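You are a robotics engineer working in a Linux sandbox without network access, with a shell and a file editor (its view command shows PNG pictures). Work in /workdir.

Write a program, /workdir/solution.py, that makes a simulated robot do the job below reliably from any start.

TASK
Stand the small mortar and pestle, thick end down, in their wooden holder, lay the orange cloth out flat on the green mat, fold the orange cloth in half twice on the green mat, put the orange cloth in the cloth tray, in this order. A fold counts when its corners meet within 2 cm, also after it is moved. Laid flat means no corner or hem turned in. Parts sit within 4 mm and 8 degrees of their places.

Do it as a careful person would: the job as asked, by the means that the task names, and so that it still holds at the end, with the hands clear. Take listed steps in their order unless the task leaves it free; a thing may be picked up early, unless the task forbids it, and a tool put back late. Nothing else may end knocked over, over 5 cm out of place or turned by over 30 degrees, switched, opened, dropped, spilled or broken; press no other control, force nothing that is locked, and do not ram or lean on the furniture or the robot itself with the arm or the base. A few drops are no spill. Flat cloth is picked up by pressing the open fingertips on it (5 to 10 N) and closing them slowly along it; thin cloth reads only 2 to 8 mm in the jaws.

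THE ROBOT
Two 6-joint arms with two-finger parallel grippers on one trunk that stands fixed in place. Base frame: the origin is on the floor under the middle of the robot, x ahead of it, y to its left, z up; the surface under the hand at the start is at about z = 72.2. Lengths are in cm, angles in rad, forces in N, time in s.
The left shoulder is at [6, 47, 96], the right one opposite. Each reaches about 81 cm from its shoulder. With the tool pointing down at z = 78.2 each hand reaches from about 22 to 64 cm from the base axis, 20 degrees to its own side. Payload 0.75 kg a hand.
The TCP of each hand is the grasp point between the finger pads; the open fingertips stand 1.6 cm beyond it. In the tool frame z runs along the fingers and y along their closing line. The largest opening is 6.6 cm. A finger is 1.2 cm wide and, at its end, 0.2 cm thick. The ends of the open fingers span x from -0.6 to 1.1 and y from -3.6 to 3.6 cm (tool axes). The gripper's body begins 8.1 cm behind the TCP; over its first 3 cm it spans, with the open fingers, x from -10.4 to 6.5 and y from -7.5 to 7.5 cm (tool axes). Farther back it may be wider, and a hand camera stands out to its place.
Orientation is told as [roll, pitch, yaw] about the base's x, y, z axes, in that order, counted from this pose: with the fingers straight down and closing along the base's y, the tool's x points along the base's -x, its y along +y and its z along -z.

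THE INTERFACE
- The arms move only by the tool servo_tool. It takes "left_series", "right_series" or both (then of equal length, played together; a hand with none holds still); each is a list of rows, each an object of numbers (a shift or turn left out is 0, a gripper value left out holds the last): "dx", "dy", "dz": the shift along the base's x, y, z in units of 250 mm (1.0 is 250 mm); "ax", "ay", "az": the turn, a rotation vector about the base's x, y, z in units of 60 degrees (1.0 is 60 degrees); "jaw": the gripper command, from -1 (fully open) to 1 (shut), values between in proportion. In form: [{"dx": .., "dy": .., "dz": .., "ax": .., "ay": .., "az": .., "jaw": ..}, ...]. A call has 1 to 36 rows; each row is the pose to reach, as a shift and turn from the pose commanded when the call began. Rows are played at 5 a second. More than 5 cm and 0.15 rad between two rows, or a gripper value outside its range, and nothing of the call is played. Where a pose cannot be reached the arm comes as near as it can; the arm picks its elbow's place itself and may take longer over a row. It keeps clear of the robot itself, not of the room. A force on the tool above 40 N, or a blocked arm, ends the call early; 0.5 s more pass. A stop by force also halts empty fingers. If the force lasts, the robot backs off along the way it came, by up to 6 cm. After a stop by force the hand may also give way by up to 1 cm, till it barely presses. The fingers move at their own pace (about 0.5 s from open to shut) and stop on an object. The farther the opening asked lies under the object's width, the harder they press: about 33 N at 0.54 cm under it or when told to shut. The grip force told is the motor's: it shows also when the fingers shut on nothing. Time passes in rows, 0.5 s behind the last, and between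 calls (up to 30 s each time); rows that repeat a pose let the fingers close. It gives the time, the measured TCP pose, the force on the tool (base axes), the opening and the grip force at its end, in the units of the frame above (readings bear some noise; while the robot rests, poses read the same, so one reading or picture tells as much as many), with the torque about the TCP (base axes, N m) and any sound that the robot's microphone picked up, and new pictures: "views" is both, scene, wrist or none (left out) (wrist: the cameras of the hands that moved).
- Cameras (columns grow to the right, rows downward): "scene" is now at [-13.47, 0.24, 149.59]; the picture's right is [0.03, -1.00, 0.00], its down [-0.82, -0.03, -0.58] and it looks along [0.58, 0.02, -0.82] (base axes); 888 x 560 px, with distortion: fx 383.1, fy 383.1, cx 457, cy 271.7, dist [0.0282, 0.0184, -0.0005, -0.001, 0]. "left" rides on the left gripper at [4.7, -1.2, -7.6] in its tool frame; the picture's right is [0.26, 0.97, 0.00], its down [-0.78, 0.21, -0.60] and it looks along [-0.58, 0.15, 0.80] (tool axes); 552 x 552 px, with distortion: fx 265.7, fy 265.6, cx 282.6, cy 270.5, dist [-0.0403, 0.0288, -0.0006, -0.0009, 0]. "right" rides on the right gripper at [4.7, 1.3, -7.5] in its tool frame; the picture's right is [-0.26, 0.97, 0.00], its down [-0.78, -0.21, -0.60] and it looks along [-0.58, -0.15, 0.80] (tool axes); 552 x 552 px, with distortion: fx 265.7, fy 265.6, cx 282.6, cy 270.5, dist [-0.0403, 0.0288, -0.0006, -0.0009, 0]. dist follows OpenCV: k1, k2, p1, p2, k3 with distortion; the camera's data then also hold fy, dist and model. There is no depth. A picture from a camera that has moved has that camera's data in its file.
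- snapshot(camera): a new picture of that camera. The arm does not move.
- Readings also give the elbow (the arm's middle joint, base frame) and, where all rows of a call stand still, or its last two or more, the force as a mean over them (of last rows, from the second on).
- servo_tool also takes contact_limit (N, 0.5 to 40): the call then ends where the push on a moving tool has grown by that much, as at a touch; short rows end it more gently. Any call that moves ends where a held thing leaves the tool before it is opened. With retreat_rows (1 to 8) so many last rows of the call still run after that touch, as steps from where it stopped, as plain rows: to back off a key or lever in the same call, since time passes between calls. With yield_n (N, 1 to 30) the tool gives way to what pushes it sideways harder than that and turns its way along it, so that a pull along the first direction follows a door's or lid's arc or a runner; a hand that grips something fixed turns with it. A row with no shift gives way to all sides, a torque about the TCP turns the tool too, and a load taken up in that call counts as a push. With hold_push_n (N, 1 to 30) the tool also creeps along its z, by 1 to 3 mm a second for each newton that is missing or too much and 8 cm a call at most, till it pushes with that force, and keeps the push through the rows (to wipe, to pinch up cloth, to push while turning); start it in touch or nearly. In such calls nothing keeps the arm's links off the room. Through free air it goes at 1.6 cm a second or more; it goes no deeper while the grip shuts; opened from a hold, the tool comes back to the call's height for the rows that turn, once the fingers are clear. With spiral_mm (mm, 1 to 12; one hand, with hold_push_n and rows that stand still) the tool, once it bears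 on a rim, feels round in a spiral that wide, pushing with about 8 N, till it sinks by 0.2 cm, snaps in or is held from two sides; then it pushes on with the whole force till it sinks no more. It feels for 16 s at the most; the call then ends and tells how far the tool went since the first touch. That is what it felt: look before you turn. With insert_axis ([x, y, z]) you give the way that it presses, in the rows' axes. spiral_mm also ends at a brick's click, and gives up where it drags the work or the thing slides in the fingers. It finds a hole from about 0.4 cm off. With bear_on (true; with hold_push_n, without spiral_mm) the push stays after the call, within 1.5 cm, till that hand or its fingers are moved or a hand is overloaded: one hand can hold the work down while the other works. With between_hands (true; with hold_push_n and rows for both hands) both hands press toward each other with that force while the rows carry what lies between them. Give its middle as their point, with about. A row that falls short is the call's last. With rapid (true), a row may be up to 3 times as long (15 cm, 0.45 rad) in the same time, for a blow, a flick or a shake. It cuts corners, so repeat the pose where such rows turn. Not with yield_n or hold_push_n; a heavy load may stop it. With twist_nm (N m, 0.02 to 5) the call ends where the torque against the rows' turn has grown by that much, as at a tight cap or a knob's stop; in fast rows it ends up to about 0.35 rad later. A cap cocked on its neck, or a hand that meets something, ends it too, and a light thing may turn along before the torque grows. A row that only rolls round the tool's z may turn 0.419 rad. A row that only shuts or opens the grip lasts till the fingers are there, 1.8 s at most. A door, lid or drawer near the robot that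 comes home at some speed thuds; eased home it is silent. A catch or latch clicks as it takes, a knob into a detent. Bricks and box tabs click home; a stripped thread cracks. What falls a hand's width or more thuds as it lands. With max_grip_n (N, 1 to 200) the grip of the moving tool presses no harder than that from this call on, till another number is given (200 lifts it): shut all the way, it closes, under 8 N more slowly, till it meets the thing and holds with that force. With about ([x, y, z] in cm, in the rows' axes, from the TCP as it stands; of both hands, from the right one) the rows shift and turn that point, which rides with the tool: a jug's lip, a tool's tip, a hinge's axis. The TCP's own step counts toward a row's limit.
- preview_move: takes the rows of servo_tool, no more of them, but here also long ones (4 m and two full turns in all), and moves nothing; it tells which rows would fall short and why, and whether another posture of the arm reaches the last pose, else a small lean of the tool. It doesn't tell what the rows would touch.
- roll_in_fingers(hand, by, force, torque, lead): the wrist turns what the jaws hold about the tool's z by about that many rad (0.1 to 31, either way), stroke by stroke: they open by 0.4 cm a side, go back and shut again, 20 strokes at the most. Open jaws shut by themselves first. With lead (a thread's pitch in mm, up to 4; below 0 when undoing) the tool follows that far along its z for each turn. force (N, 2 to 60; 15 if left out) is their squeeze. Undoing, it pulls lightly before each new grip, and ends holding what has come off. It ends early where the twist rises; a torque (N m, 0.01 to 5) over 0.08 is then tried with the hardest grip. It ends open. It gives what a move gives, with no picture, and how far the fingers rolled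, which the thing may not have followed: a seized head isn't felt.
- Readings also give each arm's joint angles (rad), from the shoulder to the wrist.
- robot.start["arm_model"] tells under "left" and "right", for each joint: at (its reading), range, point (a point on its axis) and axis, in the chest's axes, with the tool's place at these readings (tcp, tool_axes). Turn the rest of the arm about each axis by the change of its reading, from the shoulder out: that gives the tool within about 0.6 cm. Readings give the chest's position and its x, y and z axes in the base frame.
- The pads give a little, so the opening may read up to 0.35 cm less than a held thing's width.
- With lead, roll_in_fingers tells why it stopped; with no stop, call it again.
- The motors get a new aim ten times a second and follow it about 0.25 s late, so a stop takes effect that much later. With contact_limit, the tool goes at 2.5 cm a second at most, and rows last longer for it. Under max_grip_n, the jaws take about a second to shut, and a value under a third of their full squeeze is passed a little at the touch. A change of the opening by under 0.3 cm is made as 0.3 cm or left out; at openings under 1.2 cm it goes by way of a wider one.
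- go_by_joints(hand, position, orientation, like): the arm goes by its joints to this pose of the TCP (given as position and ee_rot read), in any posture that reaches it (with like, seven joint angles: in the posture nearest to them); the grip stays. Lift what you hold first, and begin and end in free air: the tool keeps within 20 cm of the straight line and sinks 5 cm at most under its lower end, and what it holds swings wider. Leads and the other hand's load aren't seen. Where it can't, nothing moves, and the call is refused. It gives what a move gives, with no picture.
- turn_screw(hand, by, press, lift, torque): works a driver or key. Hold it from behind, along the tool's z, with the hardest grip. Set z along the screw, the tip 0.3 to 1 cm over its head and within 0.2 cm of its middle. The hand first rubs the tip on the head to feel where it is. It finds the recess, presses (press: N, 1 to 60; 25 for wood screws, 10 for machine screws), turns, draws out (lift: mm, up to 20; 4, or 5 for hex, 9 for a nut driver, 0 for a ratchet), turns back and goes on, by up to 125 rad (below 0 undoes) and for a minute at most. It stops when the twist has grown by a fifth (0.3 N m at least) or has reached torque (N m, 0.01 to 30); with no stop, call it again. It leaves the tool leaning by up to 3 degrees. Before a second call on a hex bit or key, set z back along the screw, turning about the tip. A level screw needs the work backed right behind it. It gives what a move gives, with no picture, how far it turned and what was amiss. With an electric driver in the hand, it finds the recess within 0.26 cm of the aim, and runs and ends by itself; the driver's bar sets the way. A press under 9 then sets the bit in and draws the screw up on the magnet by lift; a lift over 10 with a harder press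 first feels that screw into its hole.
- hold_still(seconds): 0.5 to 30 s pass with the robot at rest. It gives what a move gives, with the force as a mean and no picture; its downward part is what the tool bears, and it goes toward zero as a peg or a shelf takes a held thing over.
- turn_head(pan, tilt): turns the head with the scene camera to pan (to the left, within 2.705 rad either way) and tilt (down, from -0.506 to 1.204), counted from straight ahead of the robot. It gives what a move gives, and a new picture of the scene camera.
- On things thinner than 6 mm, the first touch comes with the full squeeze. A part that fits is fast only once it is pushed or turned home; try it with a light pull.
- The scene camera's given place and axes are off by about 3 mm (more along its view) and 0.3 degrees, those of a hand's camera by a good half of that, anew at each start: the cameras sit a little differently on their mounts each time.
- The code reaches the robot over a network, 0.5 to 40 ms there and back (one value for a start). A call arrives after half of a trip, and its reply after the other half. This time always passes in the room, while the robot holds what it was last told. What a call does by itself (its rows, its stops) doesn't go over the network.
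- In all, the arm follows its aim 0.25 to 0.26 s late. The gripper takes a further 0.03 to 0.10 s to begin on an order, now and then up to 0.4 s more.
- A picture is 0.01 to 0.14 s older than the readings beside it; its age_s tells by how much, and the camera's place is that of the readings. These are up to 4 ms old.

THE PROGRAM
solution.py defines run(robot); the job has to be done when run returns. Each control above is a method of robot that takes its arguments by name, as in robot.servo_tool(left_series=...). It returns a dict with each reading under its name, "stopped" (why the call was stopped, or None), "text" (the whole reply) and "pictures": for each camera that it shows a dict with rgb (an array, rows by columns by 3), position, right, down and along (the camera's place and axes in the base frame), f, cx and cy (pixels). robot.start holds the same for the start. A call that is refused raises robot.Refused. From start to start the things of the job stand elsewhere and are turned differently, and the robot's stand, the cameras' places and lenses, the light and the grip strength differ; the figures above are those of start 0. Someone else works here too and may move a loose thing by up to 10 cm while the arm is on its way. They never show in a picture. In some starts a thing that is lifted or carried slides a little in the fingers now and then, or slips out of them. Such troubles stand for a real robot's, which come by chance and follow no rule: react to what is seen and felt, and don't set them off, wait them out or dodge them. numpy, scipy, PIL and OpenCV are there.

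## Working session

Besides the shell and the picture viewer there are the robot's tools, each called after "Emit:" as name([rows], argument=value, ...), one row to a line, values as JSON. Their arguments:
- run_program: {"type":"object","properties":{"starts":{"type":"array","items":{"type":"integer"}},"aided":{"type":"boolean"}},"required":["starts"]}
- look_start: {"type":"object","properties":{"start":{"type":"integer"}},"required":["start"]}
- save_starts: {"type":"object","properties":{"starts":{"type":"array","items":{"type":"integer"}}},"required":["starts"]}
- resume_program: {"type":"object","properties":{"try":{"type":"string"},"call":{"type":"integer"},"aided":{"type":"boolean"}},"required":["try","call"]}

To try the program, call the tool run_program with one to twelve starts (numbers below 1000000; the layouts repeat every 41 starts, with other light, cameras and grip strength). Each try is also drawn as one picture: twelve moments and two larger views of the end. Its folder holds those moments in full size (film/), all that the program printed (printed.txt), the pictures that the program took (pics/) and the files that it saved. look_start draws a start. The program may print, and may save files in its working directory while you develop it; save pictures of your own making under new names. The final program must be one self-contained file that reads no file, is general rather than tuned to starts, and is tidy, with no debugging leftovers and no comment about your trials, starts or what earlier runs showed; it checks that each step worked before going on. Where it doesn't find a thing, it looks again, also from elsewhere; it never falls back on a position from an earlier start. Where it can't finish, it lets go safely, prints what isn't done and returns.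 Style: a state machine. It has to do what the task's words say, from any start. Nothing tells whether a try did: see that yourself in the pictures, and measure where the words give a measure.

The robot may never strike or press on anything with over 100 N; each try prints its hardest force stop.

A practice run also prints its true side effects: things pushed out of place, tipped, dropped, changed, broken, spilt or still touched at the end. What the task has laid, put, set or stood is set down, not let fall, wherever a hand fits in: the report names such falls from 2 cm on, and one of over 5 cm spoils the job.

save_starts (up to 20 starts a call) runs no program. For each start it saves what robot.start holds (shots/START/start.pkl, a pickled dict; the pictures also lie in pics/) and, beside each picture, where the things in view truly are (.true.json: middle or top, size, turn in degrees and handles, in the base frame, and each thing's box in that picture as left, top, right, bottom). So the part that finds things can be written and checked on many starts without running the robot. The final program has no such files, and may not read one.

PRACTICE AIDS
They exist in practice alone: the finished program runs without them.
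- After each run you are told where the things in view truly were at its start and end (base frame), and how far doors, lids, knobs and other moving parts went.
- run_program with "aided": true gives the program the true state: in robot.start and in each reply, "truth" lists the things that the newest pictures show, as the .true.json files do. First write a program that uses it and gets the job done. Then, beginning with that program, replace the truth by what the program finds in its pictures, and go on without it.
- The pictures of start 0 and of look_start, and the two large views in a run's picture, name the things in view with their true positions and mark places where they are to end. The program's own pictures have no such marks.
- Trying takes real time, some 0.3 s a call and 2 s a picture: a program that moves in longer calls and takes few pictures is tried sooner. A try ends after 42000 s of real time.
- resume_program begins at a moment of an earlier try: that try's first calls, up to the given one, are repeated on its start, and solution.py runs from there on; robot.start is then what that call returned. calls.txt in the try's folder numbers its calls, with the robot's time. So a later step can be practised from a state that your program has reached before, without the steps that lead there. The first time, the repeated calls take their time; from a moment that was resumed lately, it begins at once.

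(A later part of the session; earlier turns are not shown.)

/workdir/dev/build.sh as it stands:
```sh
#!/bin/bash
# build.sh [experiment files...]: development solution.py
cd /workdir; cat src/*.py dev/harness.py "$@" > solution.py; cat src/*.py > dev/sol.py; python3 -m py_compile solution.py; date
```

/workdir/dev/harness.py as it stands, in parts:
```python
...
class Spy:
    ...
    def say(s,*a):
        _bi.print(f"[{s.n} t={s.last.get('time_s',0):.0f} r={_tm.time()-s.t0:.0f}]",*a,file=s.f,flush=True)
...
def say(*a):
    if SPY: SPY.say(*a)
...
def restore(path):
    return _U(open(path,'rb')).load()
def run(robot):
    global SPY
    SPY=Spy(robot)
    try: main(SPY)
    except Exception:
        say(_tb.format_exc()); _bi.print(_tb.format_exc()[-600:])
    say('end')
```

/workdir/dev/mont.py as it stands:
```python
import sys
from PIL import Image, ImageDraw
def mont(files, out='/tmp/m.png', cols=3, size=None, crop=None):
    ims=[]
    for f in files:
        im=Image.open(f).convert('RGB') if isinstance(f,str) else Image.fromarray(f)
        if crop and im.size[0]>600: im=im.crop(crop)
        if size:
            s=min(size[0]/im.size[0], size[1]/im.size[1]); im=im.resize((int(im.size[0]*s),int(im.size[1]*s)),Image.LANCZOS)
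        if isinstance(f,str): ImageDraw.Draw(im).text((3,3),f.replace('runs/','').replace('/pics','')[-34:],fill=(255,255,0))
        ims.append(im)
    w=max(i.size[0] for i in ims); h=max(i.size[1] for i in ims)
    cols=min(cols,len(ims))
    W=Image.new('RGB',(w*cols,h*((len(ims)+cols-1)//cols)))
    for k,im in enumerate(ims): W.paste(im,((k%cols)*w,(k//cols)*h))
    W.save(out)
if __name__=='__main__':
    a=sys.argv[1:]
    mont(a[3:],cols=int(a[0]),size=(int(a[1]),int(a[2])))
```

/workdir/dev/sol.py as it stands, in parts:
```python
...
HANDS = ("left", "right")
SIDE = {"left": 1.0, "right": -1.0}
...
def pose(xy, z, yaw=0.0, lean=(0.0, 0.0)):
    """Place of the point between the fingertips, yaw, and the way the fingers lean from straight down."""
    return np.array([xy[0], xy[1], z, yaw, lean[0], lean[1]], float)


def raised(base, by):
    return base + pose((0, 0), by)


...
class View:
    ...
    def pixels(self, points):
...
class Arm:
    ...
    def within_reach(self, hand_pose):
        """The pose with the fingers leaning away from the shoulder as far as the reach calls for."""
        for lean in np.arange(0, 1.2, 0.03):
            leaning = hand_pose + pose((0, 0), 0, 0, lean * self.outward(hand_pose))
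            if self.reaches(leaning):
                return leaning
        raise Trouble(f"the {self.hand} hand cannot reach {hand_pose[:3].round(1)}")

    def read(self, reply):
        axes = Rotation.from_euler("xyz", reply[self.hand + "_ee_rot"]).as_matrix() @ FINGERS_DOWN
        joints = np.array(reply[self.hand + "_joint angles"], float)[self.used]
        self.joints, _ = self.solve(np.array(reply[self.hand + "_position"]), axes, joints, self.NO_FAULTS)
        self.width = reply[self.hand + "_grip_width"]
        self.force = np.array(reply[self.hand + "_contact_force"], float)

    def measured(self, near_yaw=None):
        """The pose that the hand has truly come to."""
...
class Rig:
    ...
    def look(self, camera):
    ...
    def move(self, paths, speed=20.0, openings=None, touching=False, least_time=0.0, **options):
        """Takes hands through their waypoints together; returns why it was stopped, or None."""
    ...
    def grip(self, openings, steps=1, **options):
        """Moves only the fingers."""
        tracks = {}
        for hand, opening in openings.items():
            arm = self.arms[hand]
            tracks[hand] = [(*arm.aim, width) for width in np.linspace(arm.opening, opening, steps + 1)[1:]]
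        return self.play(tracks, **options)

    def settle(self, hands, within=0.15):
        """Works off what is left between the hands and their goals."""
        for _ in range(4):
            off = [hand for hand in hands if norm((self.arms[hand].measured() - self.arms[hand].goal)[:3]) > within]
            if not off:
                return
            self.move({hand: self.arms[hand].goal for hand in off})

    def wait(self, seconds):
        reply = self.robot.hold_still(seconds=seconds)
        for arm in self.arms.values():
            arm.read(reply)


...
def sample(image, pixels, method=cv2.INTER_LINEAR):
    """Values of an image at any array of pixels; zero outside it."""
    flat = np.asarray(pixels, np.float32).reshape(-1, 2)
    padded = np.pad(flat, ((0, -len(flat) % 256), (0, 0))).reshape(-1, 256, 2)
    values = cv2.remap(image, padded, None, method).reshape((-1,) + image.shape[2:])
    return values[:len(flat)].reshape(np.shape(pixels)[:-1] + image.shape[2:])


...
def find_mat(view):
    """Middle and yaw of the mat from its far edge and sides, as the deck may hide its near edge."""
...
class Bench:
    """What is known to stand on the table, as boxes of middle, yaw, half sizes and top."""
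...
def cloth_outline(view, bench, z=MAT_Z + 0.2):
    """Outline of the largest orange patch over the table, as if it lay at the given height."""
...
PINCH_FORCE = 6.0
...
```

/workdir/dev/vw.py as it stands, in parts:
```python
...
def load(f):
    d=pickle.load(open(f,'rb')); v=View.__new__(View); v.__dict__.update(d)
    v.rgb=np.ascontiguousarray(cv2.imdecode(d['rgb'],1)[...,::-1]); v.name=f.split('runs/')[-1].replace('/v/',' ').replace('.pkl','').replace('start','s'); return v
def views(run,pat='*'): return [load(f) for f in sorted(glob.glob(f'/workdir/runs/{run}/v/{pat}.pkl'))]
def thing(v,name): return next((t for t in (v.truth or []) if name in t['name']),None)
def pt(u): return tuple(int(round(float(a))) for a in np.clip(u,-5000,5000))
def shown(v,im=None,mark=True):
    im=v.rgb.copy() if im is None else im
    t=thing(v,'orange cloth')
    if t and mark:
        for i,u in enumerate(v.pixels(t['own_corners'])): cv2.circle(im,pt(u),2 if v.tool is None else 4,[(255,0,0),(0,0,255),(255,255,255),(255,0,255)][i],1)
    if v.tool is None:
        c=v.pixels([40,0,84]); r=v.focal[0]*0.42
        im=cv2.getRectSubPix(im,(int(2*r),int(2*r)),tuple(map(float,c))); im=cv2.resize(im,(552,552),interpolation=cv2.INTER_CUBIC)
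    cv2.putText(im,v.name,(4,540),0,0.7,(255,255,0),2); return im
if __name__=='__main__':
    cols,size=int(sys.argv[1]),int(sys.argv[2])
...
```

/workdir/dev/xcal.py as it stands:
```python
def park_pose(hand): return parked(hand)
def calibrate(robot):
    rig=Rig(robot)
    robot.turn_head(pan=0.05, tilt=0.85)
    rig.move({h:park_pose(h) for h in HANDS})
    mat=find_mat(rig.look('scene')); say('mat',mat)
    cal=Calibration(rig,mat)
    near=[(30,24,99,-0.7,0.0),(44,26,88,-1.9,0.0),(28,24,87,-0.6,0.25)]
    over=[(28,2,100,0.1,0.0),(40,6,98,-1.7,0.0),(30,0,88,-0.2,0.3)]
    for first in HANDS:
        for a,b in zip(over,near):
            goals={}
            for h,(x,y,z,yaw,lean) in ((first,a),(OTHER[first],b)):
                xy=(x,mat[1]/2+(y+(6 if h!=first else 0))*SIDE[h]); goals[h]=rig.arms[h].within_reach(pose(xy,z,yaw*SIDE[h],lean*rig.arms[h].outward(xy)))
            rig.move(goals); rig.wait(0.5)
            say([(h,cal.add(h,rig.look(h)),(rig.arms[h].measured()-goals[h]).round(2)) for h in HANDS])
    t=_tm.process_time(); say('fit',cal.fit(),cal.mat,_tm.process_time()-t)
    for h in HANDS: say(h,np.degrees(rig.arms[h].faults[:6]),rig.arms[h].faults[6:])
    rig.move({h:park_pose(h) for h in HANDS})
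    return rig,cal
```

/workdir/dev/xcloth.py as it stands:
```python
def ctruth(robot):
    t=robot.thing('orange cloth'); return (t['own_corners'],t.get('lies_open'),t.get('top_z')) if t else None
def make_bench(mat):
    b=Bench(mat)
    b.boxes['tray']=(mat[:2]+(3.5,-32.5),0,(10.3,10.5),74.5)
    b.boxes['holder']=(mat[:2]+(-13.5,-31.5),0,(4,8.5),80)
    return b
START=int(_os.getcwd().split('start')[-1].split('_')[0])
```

Emit:
run_program(starts=[0,1,4,5,6,7,8,9,11,15,16,17], aided=true)

```text
start 0: the program ran to its end; ended at 139 s after 73 calls; force stops 0; side effects: none; picture: runs/009_start0/film.png
truly, at the start (base frame, cm): small cream mortar middle [32.1, 36.3, 73.7], turned 0.0 degrees; small cream pestle middle [24.6, 53.8, 75.5], turned 50.0 degrees; orange cloth middle [47.8, 42.5, 74.2], its own corners [[53.9, 39.0, 72.4], [45.2, 35.8, 72.1], [47.1, 39.7, 79.6], [51.4, 54.2, 72.1]], 23% lying open; green mat top [41.5, 8.0, 72.2], turned -90.0 degrees; cloth tray top [45.0, -24.5, 72.4], turned -90.0 degrees; wooden mortar holder middle [28.0, -23.5, 73.7], turned -90.0 degrees; cloth tray middle [45.0, -24.5, 73.2], turned -90.0 degrees
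truly, at the end (base frame, cm): small cream mortar middle [32.1, 36.3, 73.7], turned 0.0 degrees; small cream pestle middle [24.6, 53.8, 75.5], turned 50.0 degrees; orange cloth middle [38.8, 29.8, 73.1], its own corners [[41.4, 21.0, 72.5], [41.7, 48.6, 72.2], [47.0, 23.7, 72.8], [30.8, 13.3, 74.1]], 39% lying open; green mat top [41.5, 8.0, 72.2], turned -90.0 degrees; cloth tray top [45.0, -24.5, 72.4], turned -90.0 degrees; wooden mortar holder middle [28.0, -23.5, 73.7], turned -90.0 degrees; cloth tray middle [45.0, -24.5, 73.2], turned -90.0 degrees

start 1: the program ran to its end; ended at 136 s after 74 calls; force stops 0; side effects: none; picture: runs/009_start1/film.png
truly, at the start (base frame, cm): small cream mortar middle [27.0, 35.4, 73.7], turned -101.0 degrees; small cream pestle middle [26.9, 50.8, 75.5], turned -38.0 degrees; orange cloth middle [40.0, 44.3, 74.1], its own corners [[47.2, 44.2, 72.1], [41.4, 35.3, 72.1], [36.5, 46.5, 77.0], [36.4, 57.1, 72.3]], 20% lying open; green mat top [36.5, 8.0, 72.2], turned -90.0 degrees; cloth tray top [40.0, -24.5, 72.4], turned -90.0 degrees; wooden mortar holder middle [23.0, -23.5, 73.7], turned -90.0 degrees; cloth tray middle [40.0, -24.5, 73.2], turned -90.0 degrees
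truly, at the end (base frame, cm): small cream mortar middle [27.0, 35.4, 73.7], turned -101.0 degrees; small cream pestle middle [26.9, 50.8, 75.5], turned -38.0 degrees; orange cloth middle [42.7, 4.5, 72.5], its own corners [[31.1, -12.7, 72.3], [55.7, -5.6, 72.3], [55.0, 7.5, 73.2], [25.3, 12.3, 72.4]], 76% lying open; green mat top [36.5, 8.0, 72.2], turned -90.0 degrees; cloth tray top [40.0, -24.5, 72.4], turned -90.0 degrees; wooden mortar holder middle [23.0, -23.5, 73.7], turned -90.0 degrees; cloth tray middle [40.0, -24.5, 73.2], turned -90.0 degrees

start 4: the program ran to its end; ended at 161 s after 77 calls; force stops 0; side effects: none; picture: runs/009_start4/film.png
truly, at the start (base frame, cm): small cream mortar middle [26.1, 21.5, 73.7], turned -74.0 degrees; small cream pestle middle [25.9, 34.0, 75.5], turned -40.0 degrees; orange cloth middle [39.8, 30.0, 74.7], its own corners [[46.4, 27.0, 72.1], [39.9, 20.6, 72.2], [38.6, 25.5, 78.8], [38.2, 43.9, 72.1]], 18% lying open; green mat top [36.5, -7.0, 72.2], turned -90.0 degrees; cloth tray top [40.0, -39.5, 72.4], turned -90.0 degrees; cloth tray middle [40.0, -39.5, 73.2], turned -90.0 degrees; leaflet middle [71.1, -4.0, 85.3], turned 90.0 degrees; wooden mortar holder middle [23.0, -38.5, 73.7], turned -90.0 degrees; slotted cover middle [86.0, 26.5, 73.7], turned 180.0 degrees
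truly, at the end (base frame, cm): small cream mortar middle [26.1, 21.5, 73.7], turned -74.0 degrees; small cream pestle middle [25.9, 34.0, 75.5], turned -40.0 degrees; orange cloth middle [42.3, -2.9, 72.4], its own corners [[27.0, 13.1, 72.3], [57.1, 10.9, 74.2], [56.5, -18.7, 73.9], [26.8, -17.8, 72.6]], 99% lying open; green mat top [36.5, -7.0, 72.2], turned -90.0 degrees; cloth tray top [40.0, -39.5, 72.4], turned -90.0 degrees; wooden mortar holder middle [23.0, -38.5, 73.7], turned -90.0 degrees; cloth tray middle [40.0, -39.5, 73.2], turned -90.0 degrees

start 5: the program ran to its end; ended at 158 s after 76 calls; force stops 0; side effects: none; picture: runs/009_start5/film.png
truly, at the start (base frame, cm): small cream mortar middle [25.4, 21.0, 73.7], turned -96.0 degrees; small cream pestle middle [25.1, 28.3, 75.5], turned -97.0 degrees; orange cloth middle [40.5, 25.7, 73.9], its own corners [[45.3, 21.0, 72.3], [36.0, 20.7, 72.1], [41.4, 18.0, 77.3], [47.0, 36.7, 72.1]], 27% lying open; green mat top [36.5, -7.0, 72.2], turned -90.0 degrees; cloth tray top [40.0, -39.5, 72.4], turned -90.0 degrees
truly, at the end (base frame, cm): small cream mortar middle [25.4, 21.0, 73.7], turned -96.0 degrees; small cream pestle middle [25.1, 28.3, 75.5], turned -97.0 degrees; orange cloth middle [42.9, -8.1, 72.4], its own corners [[29.3, -25.0, 72.3], [26.4, 5.5, 72.3], [52.3, 8.2, 74.1], [53.4, -19.0, 72.4]], 89% lying open; green mat top [36.5, -7.0, 72.2], turned -90.0 degrees; cloth tray top [40.0, -39.5, 72.4], turned -90.0 degrees; wooden mortar holder middle [23.0, -38.5, 73.7], turned -90.0 degrees; cloth tray middle [40.0, -39.5, 73.2], turned -90.0 degrees

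start 6: the program ran to its end; ended at 158 s after 75 calls; force stops 0; side effects: none; picture: runs/009_start6/film.png
truly, at the start (base frame, cm): small cream mortar middle [33.3, 34.3, 73.7], turned -107.0 degrees; small cream pestle middle [25.7, 46.7, 75.5], turned 114.0 degrees; orange cloth middle [46.1, 40.1, 74.2], its own corners [[52.3, 38.0, 72.2], [44.3, 33.7, 72.1], [43.5, 42.2, 75.4], [45.5, 54.4, 72.1]], 21% lying open; green mat top [41.5, 8.0, 72.2], turned -90.0 degrees; cloth tray top [45.0, -24.5, 72.4], turned -90.0 degrees; wooden mortar holder middle [28.0, -23.5, 73.7], turned -90.0 degrees; cloth tray middle [45.0, -24.5, 73.2], turned -90.0 degrees
truly, at the end (base frame, cm): small cream mortar middle [33.3, 34.3, 73.7], turned -107.0 degrees; small cream pestle middle [25.7, 46.7, 75.5], turned 114.0 degrees; orange cloth middle [45.4, 3.1, 72.4], its own corners [[59.5, 19.3, 73.7], [28.9, 17.8, 72.3], [31.4, -13.8, 72.3], [61.0, -8.3, 74.3]], 96% lying open; green mat top [41.5, 8.0, 72.2], turned -90.0 degrees; cloth tray top [45.0, -24.5, 72.4], turned -90.0 degrees; wooden mortar holder middle [28.0, -23.5, 73.7], turned -90.0 degrees; cloth tray middle [45.0, -24.5, 73.2], turned -90.0 degrees

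start 7: the program ran to its end; ended at 157 s after 76 calls; force stops 0; side effects: none; picture: runs/009_start7/film.png
truly, at the start (base frame, cm): small cream mortar middle [26.0, 38.3, 73.7], turned -70.0 degrees; small cream pestle middle [26.4, 50.8, 75.5], turned -6.0 degrees; orange cloth middle [48.7, 43.8, 74.2], its own corners [[54.7, 39.8, 72.1], [46.8, 34.9, 72.1], [44.1, 41.0, 77.0], [53.9, 55.8, 72.1]], 22% lying open; green mat top [41.5, 8.0, 72.2], turned -90.0 degrees; cloth tray top [45.0, -24.5, 72.4], turned -90.0 degrees; wooden mortar holder middle [28.0, -23.5, 73.7], turned -90.0 degrees; cloth tray middle [45.0, -24.5, 73.2], turned -90.0 degrees
truly, at the end (base frame, cm): small cream mortar middle [26.0, 38.3, 73.7], turned -70.0 degrees; small cream pestle middle [26.4, 50.8, 75.5], turned -6.0 degrees; orange cloth middle [39.9, 28.2, 73.4], its own corners [[41.0, 9.6, 72.8], [41.1, 29.9, 72.4], [38.1, 42.6, 72.2], [44.3, 18.0, 72.5]], 29% lying open; green mat top [41.5, 8.0, 72.2], turned -90.0 degrees; cloth tray top [45.0, -24.5, 72.4], turned -90.0 degrees; wooden mortar holder middle [28.0, -23.5, 73.7], turned -90.0 degrees; cloth tray middle [45.0, -24.5, 73.2], turned -90.0 degrees

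start 8: the program ran to its end; ended at 145 s after 74 calls; force stops 0; side effects: none; picture: runs/009_start8/film.png
truly, at the start (base frame, cm): small cream mortar middle [32.5, 35.2, 73.7], turned -96.0 degrees; small cream pestle middle [27.6, 46.5, 75.5], turned 39.0 degrees; orange cloth middle [47.3, 43.9, 74.1], its own corners [[53.7, 40.7, 72.5], [46.0, 34.6, 72.1], [45.0, 45.0, 78.5], [51.3, 57.1, 72.2]], 22% lying open; green mat top [41.5, 8.0, 72.2], turned -90.0 degrees; cloth tray top [45.0, -24.5, 72.4], turned -90.0 degrees; wooden mortar holder middle [28.0, -23.5, 73.7], turned -90.0 degrees; cloth tray middle [45.0, -24.5, 73.2], turned -90.0 degrees
truly, at the end (base frame, cm): small cream mortar middle [32.5, 35.2, 73.7], turned -96.0 degrees; small cream pestle middle [27.6, 46.5, 75.5], turned 39.0 degrees; orange cloth middle [41.0, 26.1, 73.3], its own corners [[37.6, 21.8, 74.2], [38.5, 47.2, 72.1], [39.1, 28.6, 72.5], [43.4, 5.5, 72.3]], 50% lying open; green mat top [41.5, 8.0, 72.2], turned -90.0 degrees; cloth tray top [45.0, -24.5, 72.4], turned -90.0 degrees; wooden mortar holder middle [28.0, -23.5, 73.7], turned -90.0 degrees; cloth tray middle [45.0, -24.5, 73.2], turned -90.0 degrees

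start 9: the program ran to its end; ended at 152 s after 76 calls; force stops 0; side effects: none; picture: runs/009_start9/film.png
truly, at the start (base frame, cm): small cream mortar middle [31.2, 35.5, 73.7], turned -95.0 degrees; small cream pestle middle [24.6, 34.8, 75.5], turned -112.0 degrees; orange cloth middle [47.7, 41.5, 73.9], its own corners [[53.8, 38.5, 72.3], [44.0, 34.8, 72.1], [42.8, 40.3, 76.3], [53.7, 51.7, 72.1]], 20% lying open; green mat top [41.5, 8.0, 72.2], turned -90.0 degrees; cloth tray top [45.0, -24.5, 72.4], turned -90.0 degrees; wooden mortar holder middle [28.0, -23.5, 73.7], turned -90.0 degrees; cloth tray middle [45.0, -24.5, 73.2], turned -90.0 degrees
truly, at the end (base frame, cm): small cream mortar middle [31.2, 35.5, 73.7], turned -95.0 degrees; small cream pestle middle [24.6, 34.8, 75.5], turned -112.0 degrees; orange cloth middle [45.2, 6.5, 72.6], its own corners [[33.8, 24.2, 72.3], [54.0, 19.6, 72.5], [56.3, -10.6, 73.8], [28.1, -6.7, 72.3]], 82% lying open; green mat top [41.5, 8.0, 72.2], turned -90.0 degrees; cloth tray top [45.0, -24.5, 72.4], turned -90.0 degrees; wooden mortar holder middle [28.0, -23.5, 73.7], turned -90.0 degrees; cloth tray middle [45.0, -24.5, 73.2], turned -90.0 degrees

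start 11: the program ran to its end; ended at 148 s after 75 calls; force stops 0; side effects: none; picture: runs/009_start11/film.png
truly, at the start (base frame, cm): small cream mortar middle [26.0, 36.5, 73.7], turned -98.0 degrees; small cream pestle middle [34.3, 55.0, 75.5], turned -49.0 degrees; orange cloth middle [47.7, 42.7, 74.0], its own corners [[52.3, 38.8, 72.2], [43.6, 35.4, 72.1], [51.7, 35.9, 77.2], [53.9, 51.6, 72.1]], 26% lying open; green mat top [41.5, 8.0, 72.2], turned -90.0 degrees; cloth tray top [45.0, -24.5, 72.4], turned -90.0 degrees; wooden mortar holder middle [28.0, -23.5, 73.7], turned -90.0 degrees; cloth tray middle [45.0, -24.5, 73.2], turned -90.0 degrees
truly, at the end (base frame, cm): small cream mortar middle [26.0, 36.5, 73.7], turned -98.0 degrees; small cream pestle middle [34.3, 55.0, 75.5], turned -49.0 degrees; orange cloth middle [40.7, 24.1, 72.9], its own corners [[41.1, 47.2, 72.5], [43.9, 21.8, 72.3], [40.2, 9.7, 72.5], [43.4, 18.8, 75.9]], 37% lying open; green mat top [41.5, 8.0, 72.2], turned -90.0 degrees; cloth tray top [45.0, -24.5, 72.4], turned -90.0 degrees; wooden mortar holder middle [28.0, -23.5, 73.7], turned -90.0 degrees; cloth tray middle [45.0, -24.5, 73.2], turned -90.0 degrees

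start 15: the program ran to its end; ended at 143 s after 73 calls; force stops 0; side effects: none; picture: runs/009_start15/film.png
truly, at the start (base frame, cm): small cream mortar middle [32.1, 30.8, 73.7], turned -106.0 degrees; small cream pestle middle [32.1, 43.8, 75.5], turned -51.0 degrees; orange cloth middle [45.2, 36.4, 74.3], its own corners [[51.0, 33.8, 72.1], [41.7, 29.6, 72.1], [41.5, 34.0, 79.6], [49.8, 49.9, 72.1]], 22% lying open; green mat top [41.5, 3.0, 72.2], turned -90.0 degrees; cloth tray top [45.0, -29.5, 72.4], turned -90.0 degrees; wooden mortar holder middle [28.0, -28.5, 73.7], turned -90.0 degrees
truly, at the end (base frame, cm): small cream mortar middle [32.1, 30.8, 73.7], turned -106.0 degrees; small cream pestle middle [32.1, 43.8, 75.5], turned -51.0 degrees; orange cloth middle [44.8, 2.4, 72.6], its own corners [[32.7, 1.2, 72.3], [28.7, -10.7, 72.3], [60.0, -10.5, 72.3], [59.6, 13.1, 74.9]], 72% lying open; green mat top [41.5, 3.0, 72.2], turned -90.0 degrees; cloth tray top [45.0, -29.5, 72.4], turned -90.0 degrees; wooden mortar holder middle [28.0, -28.5, 73.7], turned -90.0 degrees; cloth tray middle [45.0, -29.5, 73.2], turned -90.0 degrees; leaflet middle [76.1, 6.0, 85.3], turned 90.0 degrees; brass foil cassette middle [86.5, -23.5, 74.9], turned 90.0 degrees; brass foil cassette middle [86.5, -31.0, 74.9], turned 90.0 degrees; red divergence slit slide middle [95.5, -19.5, 75.9], turned 90.0 degrees; white scatter slit slide middle [95.5, -22.7, 75.9], turned 90.0 degrees; yellow attenuator slide middle [95.5, -25.9, 75.9], turned 90.0 degrees; slide block middle [95.5, -27.5, 73.6], turned 90.0 degrees; purple pinhole slide middle [95.5, -29.1, 75.9], turned 90.0 degrees

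start 16: the program ran to its end; ended at 124 s after 64 calls; force stops 0; side effects: none; picture: runs/009_start16/film.png
truly, at the start (base frame, cm): small cream mortar middle [24.8, 31.3, 73.7], turned -21.0 degrees; small cream pestle middle [26.2, 41.0, 75.5], turned 66.0 degrees; orange cloth middle [40.8, 33.9, 74.3], its own corners [[47.3, 31.9, 72.1], [40.1, 25.5, 72.1], [39.6, 29.5, 78.6], [41.8, 47.0, 72.2]], 22% lying open; green mat top [36.5, -2.0, 72.2], turned -90.0 degrees; cloth tray top [40.0, -34.5, 72.4], turned -90.0 degrees
truly, at the end (base frame, cm): small cream mortar middle [24.8, 31.3, 73.7], turned -21.0 degrees; small cream pestle middle [26.2, 41.0, 75.5], turned 66.0 degrees; orange cloth middle [41.5, -1.5, 72.4], its own corners [[26.2, -17.7, 73.0], [56.9, -16.5, 73.8], [56.0, 14.6, 73.8], [26.0, 12.8, 72.3]], 99% lying open; green mat top [36.5, -2.0, 72.2], turned -90.0 degrees; cloth tray top [40.0, -34.5, 72.4], turned -90.0 degrees; wooden mortar holder middle [23.0, -33.5, 73.7], turned -90.0 degrees; cloth tray middle [40.0, -34.5, 73.2], turned -90.0 degrees

start 17: the program ran to its end; ended at 122 s after 60 calls; force stops 0; side effects: mc cloth is still touched; picture: runs/009_start17/film.png
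truly, at the start (base frame, cm): small cream mortar middle [29.1, 37.8, 73.7], turned -100.0 degrees; small cream pestle middle [25.2, 54.1, 75.5], turned -85.0 degrees; orange cloth middle [40.6, 41.1, 74.1], its own corners [[46.8, 39.7, 73.5], [39.7, 32.9, 72.1], [35.5, 37.2, 75.1], [46.0, 52.9, 72.1]], 20% lying open; green mat top [41.5, 8.0, 72.2], turned -90.0 degrees; cloth tray top [45.0, -24.5, 72.4], turned -90.0 degrees; wooden mortar holder middle [28.0, -23.5, 73.7], turned -90.0 degrees; cloth tray middle [45.0, -24.5, 73.2], turned -90.0 degrees
truly, at the end (base frame, cm): small cream mortar middle [29.1, 37.8, 73.7], turned -100.0 degrees; small cream pestle middle [25.2, 54.1, 75.5], turned -85.0 degrees; orange cloth middle [24.6, 7.3, 92.9], its own corners [[21.7, 3.7, 79.9], [28.2, 16.7, 75.3], [22.4, 5.8, 100.0], [21.9, -1.2, 104.6]], 11% lying open; green mat top [41.5, 8.0, 72.2], turned -90.0 degrees; cloth tray top [45.0, -24.5, 72.4], turned -90.0 degrees; wooden mortar holder middle [28.0, -23.5, 73.7], turned -90.0 degrees
arms[hand].within_reach(pose(np.add(middle, (0, SIDE[hand] * span / 2)), z,
                  ~~~~~~~~~~~~~~~~~~~~~~~~~~~^^^^^^^^^^^^^^^^^^^^^^^^^^^^^^^^^^^^^^^^^^^^^^^^^^^^
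                                                   twists[hand] - SIDE[hand] * np.pi / 2, (0, -SIDE[hand] * lean)))
                                                   ^^^^^^^^^^^^^^^^^^^^^^^^^^^^^^^^^^^^^^^^^^^^^^^^^^^^^^^^^^^^^^^^
  File "solution.py", line 204, in within_reach
    raise Trouble(f"the {self.hand} hand cannot reach {hand_pose[:3].round(1)}")
<run_path>.Trouble: the right hand cannot reach [57.  -0.9 73.2]
```

```bash
cd /workdir && cat > dev/top.py <<'E'
# top.py scale run.. : top-down scene views at every LOOK
from vw import *
import re
def topview(v,c=(40,10),half=(22,36),s=4,z=72.4,mark=True):
    xs=c[0]+half[0]-np.arange(int(2*half[0]*s))/s; ys=c[1]+half[1]-np.arange(int(2*half[1]*s))/s
    G=np.stack(np.meshgrid(xs,ys,[z],indexing='ij'),-1)[:,:,0]
    im=np.ascontiguousarray(sample(v.rgb,v.pixels(G),cv2.INTER_CUBIC))
    f=lambda p:pt(((ys[0]-p[1])*s,(xs[0]-p[0])*s))
    t=thing(v,'orange cloth')
    if t and mark:
        for i,p in enumerate(t['own_corners']): cv2.circle(im,f(p),3,[(255,0,0),(0,0,255),(0,0,0),(255,0,255)][i],-1 if s<7 else 1)
    return im,f
def centre(v):
    b=Bench(np.array([39.,0,0])); m=find_mat(v)
    if m is not None: b.mat=m
    b.boxes['holder']=(b.mat[:2]+(-13.5,-31.5),0,(4,8.5),80)
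    o=cloth_outline(v,b); return (40,0) if o is None else (41,(o[:,1].min()+o[:,1].max())/2)
if __name__=='__main__':
    s=float(sys.argv[1]); cols=int(sys.argv[2]); ims=[]
    for d in [d for a in sys.argv[3:] for d in sorted(glob.glob('/workdir/runs/'+a),key=lambda d:int(d.split('start')[-1]))]:
        ns=[int(m) for m in re.findall(r'\[(\d+) t=[^\]]*\] '+os.environ.get('TAG','LOOK'),open(d+'/log.txt').read())]
        for k,n in list(enumerate(ns))[int(os.environ.get('FROM',1)):]:
            fs=[f for f in sorted(glob.glob(d+'/v/*_scene.pkl')) if int(f.split('/')[-1].split('_')[0])<=n]
            v=load(fs[-1]); im,f=topview(v,centre(v),(21,23),s); cv2.putText(im,f"{d.split('start')[-1]}.{k}",(2,12),0,0.45,(255,255,0),1); ims.append(im)
    mont(ims,cols=cols)
E
cd dev; python3 top.py 4 8 '009*'; ./lg '009*' 'side|single|pair|STOP|TEXT|end' 150 | head -150
```

```text
== 009_start0
[34 t=47 r=86] single [50.58 54.12 72.6 -1.65 -0.01 -0.15] 0.28
[40 t=61 r=163] side 1.9200705972108163 [29.84 19.26 47.82 9.2 ] [2.01 1.8 ] 20.611307514516053 1.3565780157580904 False
[40 t=61 r=163] side 2.1311054579829505 [35.91 41.06 29.84 19.26] [2.55 2.01] 22.62793406349403 0.8906059395149934 False
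[45 t=71 r=191] single [46.87 11.29 72.6 -1.14 0.06 -0.14] 0.22
[51 t=84 r=241] side 1.3367299985550392 [39.91 47.09 28.61 19.66] [1.88 2.17] 29.673372916467816 1.5682413130252917 False
[51 t=84 r=241] side 1.6306319977421113 [51.33 22.37 43.01 45.79] [2.09 1.84] 24.85471721009856 1.4608177078462456 False
[51 t=84 r=241] side 1.7690663425857436 [51.33 22.37 39.91 47.09] [2.09 1.88] 27.234211370547605 2.3181410236445266 False
[56 t=99 r=298] single [38.12 13.35 72.6 1.23 0.05 0.14] 0.2
[62 t=115 r=357] side 1.3793216255732577 [31.49 23.04 56.05 12.03] [1.98 1.4 ] 26.91465644112111 1.6332079662830874 False
[62 t=115 r=357] side 1.5257009666186208 [40.52 48.26 31.49 23.04] [1.12 1.98] 26.7949881937595 1.4024159541243404 False
[67 t=125 r=383] single [55.34 14.22 72.6 -1.26 0.05 -0.14] 0.2
[73 t=139 r=439] end
== 009_start1
[34 t=46 r=78] single [37.06 54.72 72.6 -1.07 0.07 -0.13] 0.38
[40 t=61 r=139] side 1.688547409803948 [50.93 18.81 39.85 47.57] [2.52 0.97] 30.817951733071084 0.6175718789567507 False
[45 t=70 r=163] single [43.19 9.75 72.6 -1.36 0.03 -0.15] 0.2
[56 t=92 r=239] single [35.19 16.01 72.6 -1.36 0.03 -0.15] 0.22
[62 t=104 r=293] side 1.160957292952597 [30.94 9.76 51.09 20.01] [1.86 1.69] 22.615091904922178 0.4711515560075623 True
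[67 t=116 r=324] pair {'left': [48.77, 20.17, 72.3 , -2.67, -0.13, -0.07], 'right': [32.17, 11.73, 72.3 , 0.47, 0.4 , 0.2 ]} [0.23, 0.31]
[74 t=136 r=410] end
== 009_start11
[34 t=52 r=97] single [52.65 54.66 72.6 -1.92 -0.05 -0.14] 0.27
[40 t=68 r=150] side 1.8627089426998074 [41.66 46.99 30.91 23.56] [1.4 2.43] 25.779981749539186 1.666596267272805 False
[45 t=78 r=175] single [42.11 9.15 72.6 1.42 0.02 0.15] 0.26
[52 t=96 r=237] side 3.0891025532605303 [41.22 46.71 34.93 30.19] [1.23 2.59] 17.676260243485377 2.0443884007783124 False
[52 t=96 r=237] side 3.1551109879484005 [34.93 30.19 41.66 14.02] [2.59 2.49] 17.521511777431012 1.1416530959790974 False
[57 t=105 r=264] single [48.28 14.02 72.6 -0.58 0.13 -0.08] 0.8
[63 t=119 r=314] side 1.4157930085886825 [28.67 31.77 46.12 16.83] [2.06 1.7 ] 22.971560856502645 0.7785562611491414 False
[63 t=119 r=314] side 1.9316919824062455 [49.07 20.36 44.37 46.19] [2.36 1.68] 26.256197809566473 2.332535648085465 False
[63 t=119 r=314] side 2.3519370739350505 [41.2 48.27 28.67 31.77] [1.88 2.06] 20.713269478186056 2.207181518478519 False
[68 t=130 r=343] single [45.87 19.12 72.6 1.68 -0.02 0.15] 0.27
[75 t=148 r=419] end
== 009_start15
[33 t=45 r=63] STOPPED stopped in row 2 left hand: the held thing left the tool; the commanded pose is now the measured one
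[35 t=48 r=76] single [48.93 48.26 72.6 -1.42 0.02 -0.15] 0.69
[41 t=64 r=133] side 1.958692089383118 [40.26 41.71 33.23 9.84] [1.06 2.3 ] 32.63124903717407 1.246606388615871 True
[46 t=79 r=197] pair {'left': [41. , 39.49, 72.3 , -1.79, -0.03, -0.15], 'right': [34.83, 11.54, 72.3 , 1.35, 0.1 , 0.44]} [0.18, 0.27]
[53 t=94 r=264] side 0.6313163335024378 [58.22 16.79 33.29 3.97] [1.36 1.67] 28.03601649950955 0.586410308007213 True
[58 t=110 r=320] pair {'left': [56.99, 14.81, 72.3 , -2.67, 0.27, 0.14], 'right': [35.62, 3.81, 72.3 , 0.48, 0.4 , 0.21]} [0.24, 0.24]
[65 t=131 r=402] side 0.710435263461555 [ 28.55 -10.88 59.22 -11.33] [1.73 1.75] 30.671488882750563 0.7742300178442633 True
[66 t=136 r=406] TEXT left hand out of reach, approached as far as the arm can: row 23 row 23: the arm would meet the other arm; short by 0.9 cm and 0
[67 t=137 r=407] TEXT right hand out of reach, approached as far as the arm can: row 1 row 1: the arm would meet the other arm; short by 2.8 cm and 0.
[70 t=141 r=410] pair {'left': [30.57, -9.71, 72.3 , -0.28, 0.29, -0.08], 'right': [ 57.24, -10.1 , 72.3 , 2.87, 0.58, -0.16]} [0.0, 0.0]
[72 t=143 r=412] TEXT left hand out of reach, approached as far as the arm can: row 2 row 2: the arm would meet the other arm; short by 1.2 cm and 0.0
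[73 t=143 r=413] end
== 009_start16
[34 t=45 r=70] single [40.27 44.65 72.6 -1.57 0. -0.15] 0.31
[40 t=60 r=128] side 1.4773444474006259 [52.93 11.43 39.57 37.83] [2.2 1.11] 29.583169572692913 1.473524047392808 False
[40 t=60 r=128] side 1.6374945944841561 [39.57 37.83 31.49 11.11] [1.11 2.25] 27.91724693417097 1.4151419254029955 True
[45 t=79 r=209] pair {'left': [40.14, 35.57, 72.3 , -1.86, -0.04, -0.14], 'right': [33.22, 12.68, 72.3 , 1.28, 0.13, 0.43]} [0.26, 0.31]
[52 t=95 r=283] side 0.7351944517256725 [ 34.91 9.43 42.32 -20.34] [1.61 1.75] 30.67731639815562 1.0799930113081486 True
[57 t=110 r=339] pair {'left': [36.56, 7.78, 72.3 , -1.33, 0.04, -0.15], 'right': [ 43. , -18.11, 72.3 , 1.81, -0.04, 0.15]} [0.26, 0.23]
[64 t=124 r=396] end
== 009_start17
[34 t=47 r=71] single [43.58 51.83 72.6 -1.81 -0.04 -0.15] 0.36
[40 t=62 r=134] side 1.2822980100835415 [54.56 24.09 40.56 49.18] [2.41 1.1 ] 28.73314257019055 0.40960570749883096 False
[40 t=62 r=134] side 1.2877617456375725 [40.56 49.18 29.08 19.92] [1.1 1.94] 31.43301969359311 0.8183695438818346 False
[40 t=62 r=134] side 1.606428179975924 [29.08 19.92 46.56 9.46] [1.94 1.81] 20.3741215604953 0.6383280572732236 False
[40 t=62 r=134] side 2.426474185622653 [46.56 9.46 54.56 24.09] [1.81 2.41] 16.674357778528506 0.8352296007553689 False
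[45 t=72 r=157] single [46. 11.69 72.6 1.56 0. 0.15] 0.21
[52 t=89 r=217] side 1.5004500469217485 [38.88 48.29 30.36 18.24] [1.39 2.05] 31.22886640102293 1.799508143459001 False
[52 t=89 r=217] side 1.9764182693749526 [30.36 18.24 42.06 7.88] [2.05 1.61] 15.630268921190433 0.5688771398712977 True
[57 t=115 r=319] pair {'left': [32.65, 17.81, 72.3 , -0.73, 0.34, -0.3 ], 'right': [41.36, 10.1 , 72.3 , 1.37, 0.15, 0.73]} [0.27, 0.45]
 rig.movetogether[carried_pairrig,x0+x1-x0*s,y0,102-28.8*s,span,tw for s in 0,0.25,0.5,0.75,1],speed=14
 File "solution.py", line 698, in carried_pair
[60 t=122 r=355] end
== 009_start4
[34 t=45 r=72] single [38.07 41.98 72.6 -1.12 0.06 -0.14] 0.29
[40 t=60 r=138] side 0.9478206057789077 [52.09 12.9 41.8 38.67] [1.85 1.35] 27.744363537496373 0.9343178114910546 False
[40 t=60 r=138] side 1.256303520446763 [41.8 38.67 27.39 10.83] [1.35 1.86] 31.340534180001058 1.4443723572186438 True
[45 t=75 r=200] pair {'left': [41.94, 36.34, 72.3 , -2.05, -0.07, -0.13], 'right': [29.38, 12.06, 72.3 , 1.09, 0.14, 0.27]} [1.1, 0.26]
[52 t=91 r=263] side 1.5392738535537207 [56.16 9.5 32.68 6.43] [1.38 1.62] 23.677612875417957 1.9318851280352551 True
[57 t=112 r=349] pair {'left': [54.33, 8.05, 72.3 , -0.92, 0.18, -0.24], 'right': [34.82, 5.5 , 72.3 , 0.13, 0.3 , 0.04]} [0.26, 0.2]
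[64 t=128 r=423] side 0.9304498466048359 [ 27.51 -12.57 58.64 -14.99] [1.79 1.7 ] 31.22888644481752 1.1073461278918915 True
[68 t=137 r=443] STOPPED stopped in row 1 right hand: the held thing left the tool; the commanded pose is now the measured one
[70 t=144 r=479] pair {'left': [ 29.6 , -11.53, 72.3 , -0.6 , 0.25, -0.17], 'right': [ 56.74, -13.64, 72.3 , 2.8 , 0.42, -0.15]} [0.26, 0.27]
[77 t=161 r=537] end
== 009_start5
[34 t=47 r=79] single [46.9 37.36 72.6 -1.96 -0.06 -0.14] 0.38
[40 t=62 r=138] side 2.0461979953111955 [40.92 38.44 31.54 12.17] [1.01 2.55] 27.896120449911542 1.6384923071230968 True
[45 t=77 r=214] pair {'left': [41.38, 36.16, 72.3 , -1.91, -0.05, -0.14], 'right': [33.35, 13.65, 72.3 , 1.23, 0.15, 0.42]} [0.26, 0.42]
[52 t=92 r=284] side 0.875043860693264 [ 34.31 4.13 42.38 -23.64] [1.69 2.17] 28.91997137825842 0.720612465943785 True
[57 t=106 r=336] pair {'left': [36.02, 2.54, 72.3 , -1.29, 0.04, -0.14], 'right': [ 42.97, -21.39, 72.3 , 1.85, -0.04, 0.14]} [0.26, 0.26]
[64 t=120 r=389] side 0.6628711046441902 [57.6 10.53 30.39 10.68] [1.65 1.93] 27.209409330702716 0.32773006182989795 True
[69 t=141 r=455] pair {'left': [55.59, 9.34, 72.3 , -2.89, 0.44, 0.11], 'right': [32.38, 9.47, 72.3 , 0.26, 0.44, 0.11]} [0.29, 0.19]
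[76 t=158 r=523] end
== 009_start6
[34 t=47 r=68] single [45.13 52.28 72.6 -1.25 0.05 -0.14] 0.41
[40 t=61 r=133] side 3.290684829360559 [40.69 46.79 35.16 31.82] [0.97 2.58] 15.958260003277042 1.626591174776938 False
[45 t=72 r=161] single [46.53 11.26 72.6 -1.08 0.07 -0.13] 0.2
[51 t=85 r=213] side 1.3075464512493726 [51.87 26.29 40.55 48. ] [1.86 1.63] 24.481376738466743 1.4319161042646038 False
[51 t=85 r=213] side 1.4419343859770342 [40.55 48. 29.97 19.83] [1.63 2.13] 30.095644284875423 2.2639656284156655 False
[51 t=85 r=213] side 1.677312419286842 [38.65 12.14 51.87 26.29] [1.92 1.86] 19.363537502193605 0.49297001012837216 True
[56 t=101 r=290] pair {'left': [49.62, 25.65, 72.3 , -2.32, -0.1 , -0.11], 'right': [39.14, 14.42, 72.3 , 0.82, 0.51, 0.55]} [0.26, 0.2]
[63 t=117 r=359] side 0.6611012541791094 [60.55 12.77 29.81 19.24] [1.66 1.64] 31.41779453104578 0.7340179662767111 False
[63 t=117 r=359] side 0.6967375669463813 [30.4 -8.1 59.9 -5.47] [1.73 1.55] 29.61519656648127 1.3524091051346987 True
[68 t=141 r=460] pair {'left': [32.29, -6.72, 72.3 , 0.09, 0.3 , 0.03], 'right': [57.8 , -4.45, 72.3 , 1.14, 0.25, 0.54]} [0.2, 0.24]
[75 t=158 r=520] end
== 009_start7
[33 t=45 r=74] STOPPED stopped in row 1 left hand: the held thing left the tool; the commanded pose is now the measured one
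[35 t=48 r=90] single [46.65 36.94 72.6 1.12 0.07 0.13] 0.84
[47 t=79 r=227] single [46.18 23.79 72.6 -1.06 0.07 -0.13] 0.34
[53 t=97 r=306] side 1.169798602377954 [49.8 25.39 43.02 50.69] [1.7 1.36] 26.196459992740543 1.4320623431099921 False
[53 t=97 r=306] side 1.7869285702889122 [28.36 43.98 37.32 22.29] [1.6 2.26] 23.46883031695029 1.6478034812994804 False
[53 t=97 r=306] side 1.8984916256329776 [43.02 50.69 28.36 43.98] [1.36 1.6 ] 16.125974274614954 0.9257967322096022 False
[53 t=97 r=306] side 3.0273682179526293 [29.68 37.16 37.32 22.29] [2.62 2.26] 16.716583337103515 1.0176328846004783 False
[58 t=106 r=331] single [47.9 26.68 72.6 -0.6 0.12 -0.08] 0.24
[64 t=124 r=409] side 2.0386486989131907 [39.02 48.2 30.74 22.12] [2.48 2.24] 27.35837774607946 1.5324767230863812 False
[64 t=124 r=409] side 2.4246276000616374 [30.74 22.12 44.83 14.72] [2.24 1.93] 15.918631004349782 0.7441603121904771 False
[69 t=140 r=458] single [44.19 16.93 72.6 1.59 -0. 0.15] 0.28
[76 t=157 r=524] end
== 009_start8
[34 t=47 r=68] single [49.08 56.25 72.6 -1.54 0. -0.15] 0.34
[40 t=62 r=126] side 2.3066876321572662 [34.38 17.85 50.01 11.11] [2.02 1.43] 17.02588246029562 1.4602973396180645 False
[45 t=77 r=181] single [48.32 12.67 72.6 -0.74 0.11 -0.1 ] 0.31
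[56 t=99 r=265] single [38.3 14.73 72.6 -1.32 0.04 -0.15] 0.23
[62 t=118 r=340] side 1.8655518396495392 [47.35 17.49 41.49 49.4 ] [2.34 1.23] 32.44121195435085 1.3341436234295907 False
[67 t=128 r=368] single [39.82 12.83 72.6 1.34 0.03 0.15] 0.23
[74 t=145 r=442] end
== 009_start9
[33 t=46 r=59] STOPPED stopped in row 2 left hand: the held thing left the tool; the commanded pose is now the measured one
[35 t=48 r=68] single [52.14 52.05 72.6 -2.05 -0.07 -0.13] 0.34
[41 t=63 r=125] side 1.6307878845284858 [40.72 47.08 33.6 16.61] [0.9 1.8] 31.289475111237966 1.598846459531698 False
[41 t=63 r=126] side 1.9716563048508866 [54.2 14.77 40.72 47.08] [1.61 0.9 ] 35.01376990288111 1.4415331964258162 False
[46 t=76 r=171] single [51.91 14.85 72.6 -0.04 0.15 -0.01] 0.24
[52 t=90 r=225] side 1.430875656889734 [40.99 48.85 27.48 20.81] [1.26 1.91] 31.11801150311737 1.654353663267286 False
[52 t=90 r=225] side 2.0779208035488157 [27.48 20.81 44.92 8.2 ] [1.91 2.14] 21.51934060479019 1.489839149314362 True
[57 t=107 r=307] pair {'left': [29.8 , 20.61, 72.3 , -0.63, 0.12, -0.09], 'right': [44. , 10.35, 72.3 , 1.21, 0.27, 0.7 ]} [0.37, 0.2]
[64 t=128 r=396] side 1.0398710603090215 [ 31.81 18.71 33.25 -11.22] [1.72 1.67] 29.971910678673854 2.031226717088197 True
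[69 t=137 r=432] pair {'left': [33.1 , 16.78, 72.3 , -1.52, 0.01, -0.15], 'right': [34.36, -9.17, 72.3 , 1.88, -0.05, 0.14]} [0.27, 0.2]
[76 t=152 r=494] end
```

View /tmp/m.png

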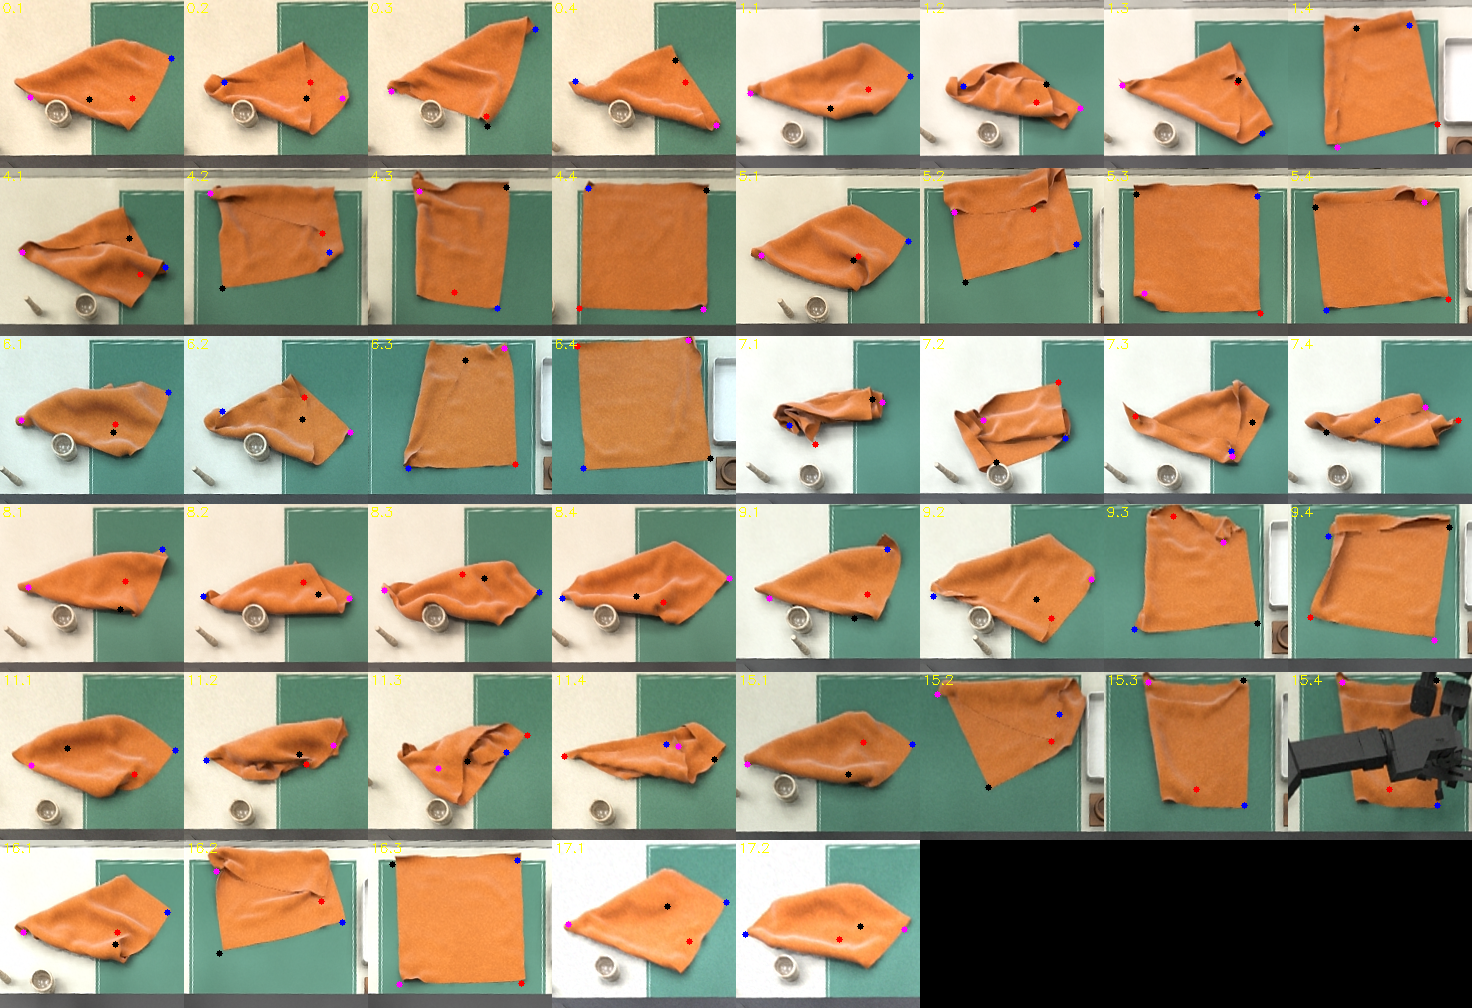

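```bash
cd /workdir
cat > dev/e8.py <<'E'
def main(robot):
    rig,bench,held=restore('/workdir/runs/009_start16/ck/064.pkl'); A=rig.arms
    rig.look('scene'); C=np.array(ctruth(robot)[0]); say(C)
    far={'right':C[1,:2],'left':C[2,:2]}; near={'right':C[0,:2],'left':C[3,:2]}
    def P(h,xy,z,lean=0.35): return A[h].within_reach(pose(xy,z,-SIDE[h]*1.57,(0,-SIDE[h]*lean)))
    def peek(pts,dx=0):
        rig.move({h:P(h,pts[h]+(dx,SIDE[h]*3),77,0.6) for h in HANDS}); rig.wait(0.5)
        for h in HANDS: rig.look(h)
        say('peek',ctruth(robot))
    peek(far)
    rig.move({h:[P(h,far[h]+(-6,-SIDE[h]*1.5),z) for z in (78,73.5,72.7)] for h in HANDS},openings=dict.fromkeys(HANDS,0.0),speed=10)
    rig.settle(HANDS)
    rig.move({h:P(h,far[h]+(2.5,-SIDE[h]*1.5),72.7) for h in HANDS},speed=6)
    say([a.measured() for a in A.values()])
    rig.move({h:raised(A[h].goal,4) for h in HANDS},openings=dict.fromkeys(HANDS,6.6))
    peek(far)
    peek(near,1.5)
    goals={h:P(h,near[h]+(1.2,-SIDE[h]*2),72.3,0.15) for h in HANDS}
    rig.move({hand: [raised(goal, 4), raised(goal, 1.5)] for hand, goal in goals.items()},openings=dict.fromkeys(goals, 4.6))
    rig.move({hand: raised(goal, 0.2) for hand, goal in goals.items()}, speed=5, touching=True)
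    rig.grip(dict.fromkeys(goals, 4.6), steps=4, hold_push_n=PINCH_FORCE)
    for w in (3.0,1.5,0):
        rig.grip(dict.fromkeys(goals, w), steps=1, hold_push_n=PINCH_FORCE); rig.look('left')
    rig.move({hand: raised(goal, 2.5) for hand, goal in goals.items()}, speed=10); rig.look('left'); say(ctruth(robot),[a.width for a in A.values()])
    rig.move({hand: goal+pose((7,0),10) for hand, goal in goals.items()}, speed=10); rig.look('left'); rig.look('right'); say(ctruth(robot),[a.measured() for a in A.values()])
E
dev/build.sh dev/xcal.py dev/xcloth.py dev/e8.py
```

```text
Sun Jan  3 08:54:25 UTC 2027
```

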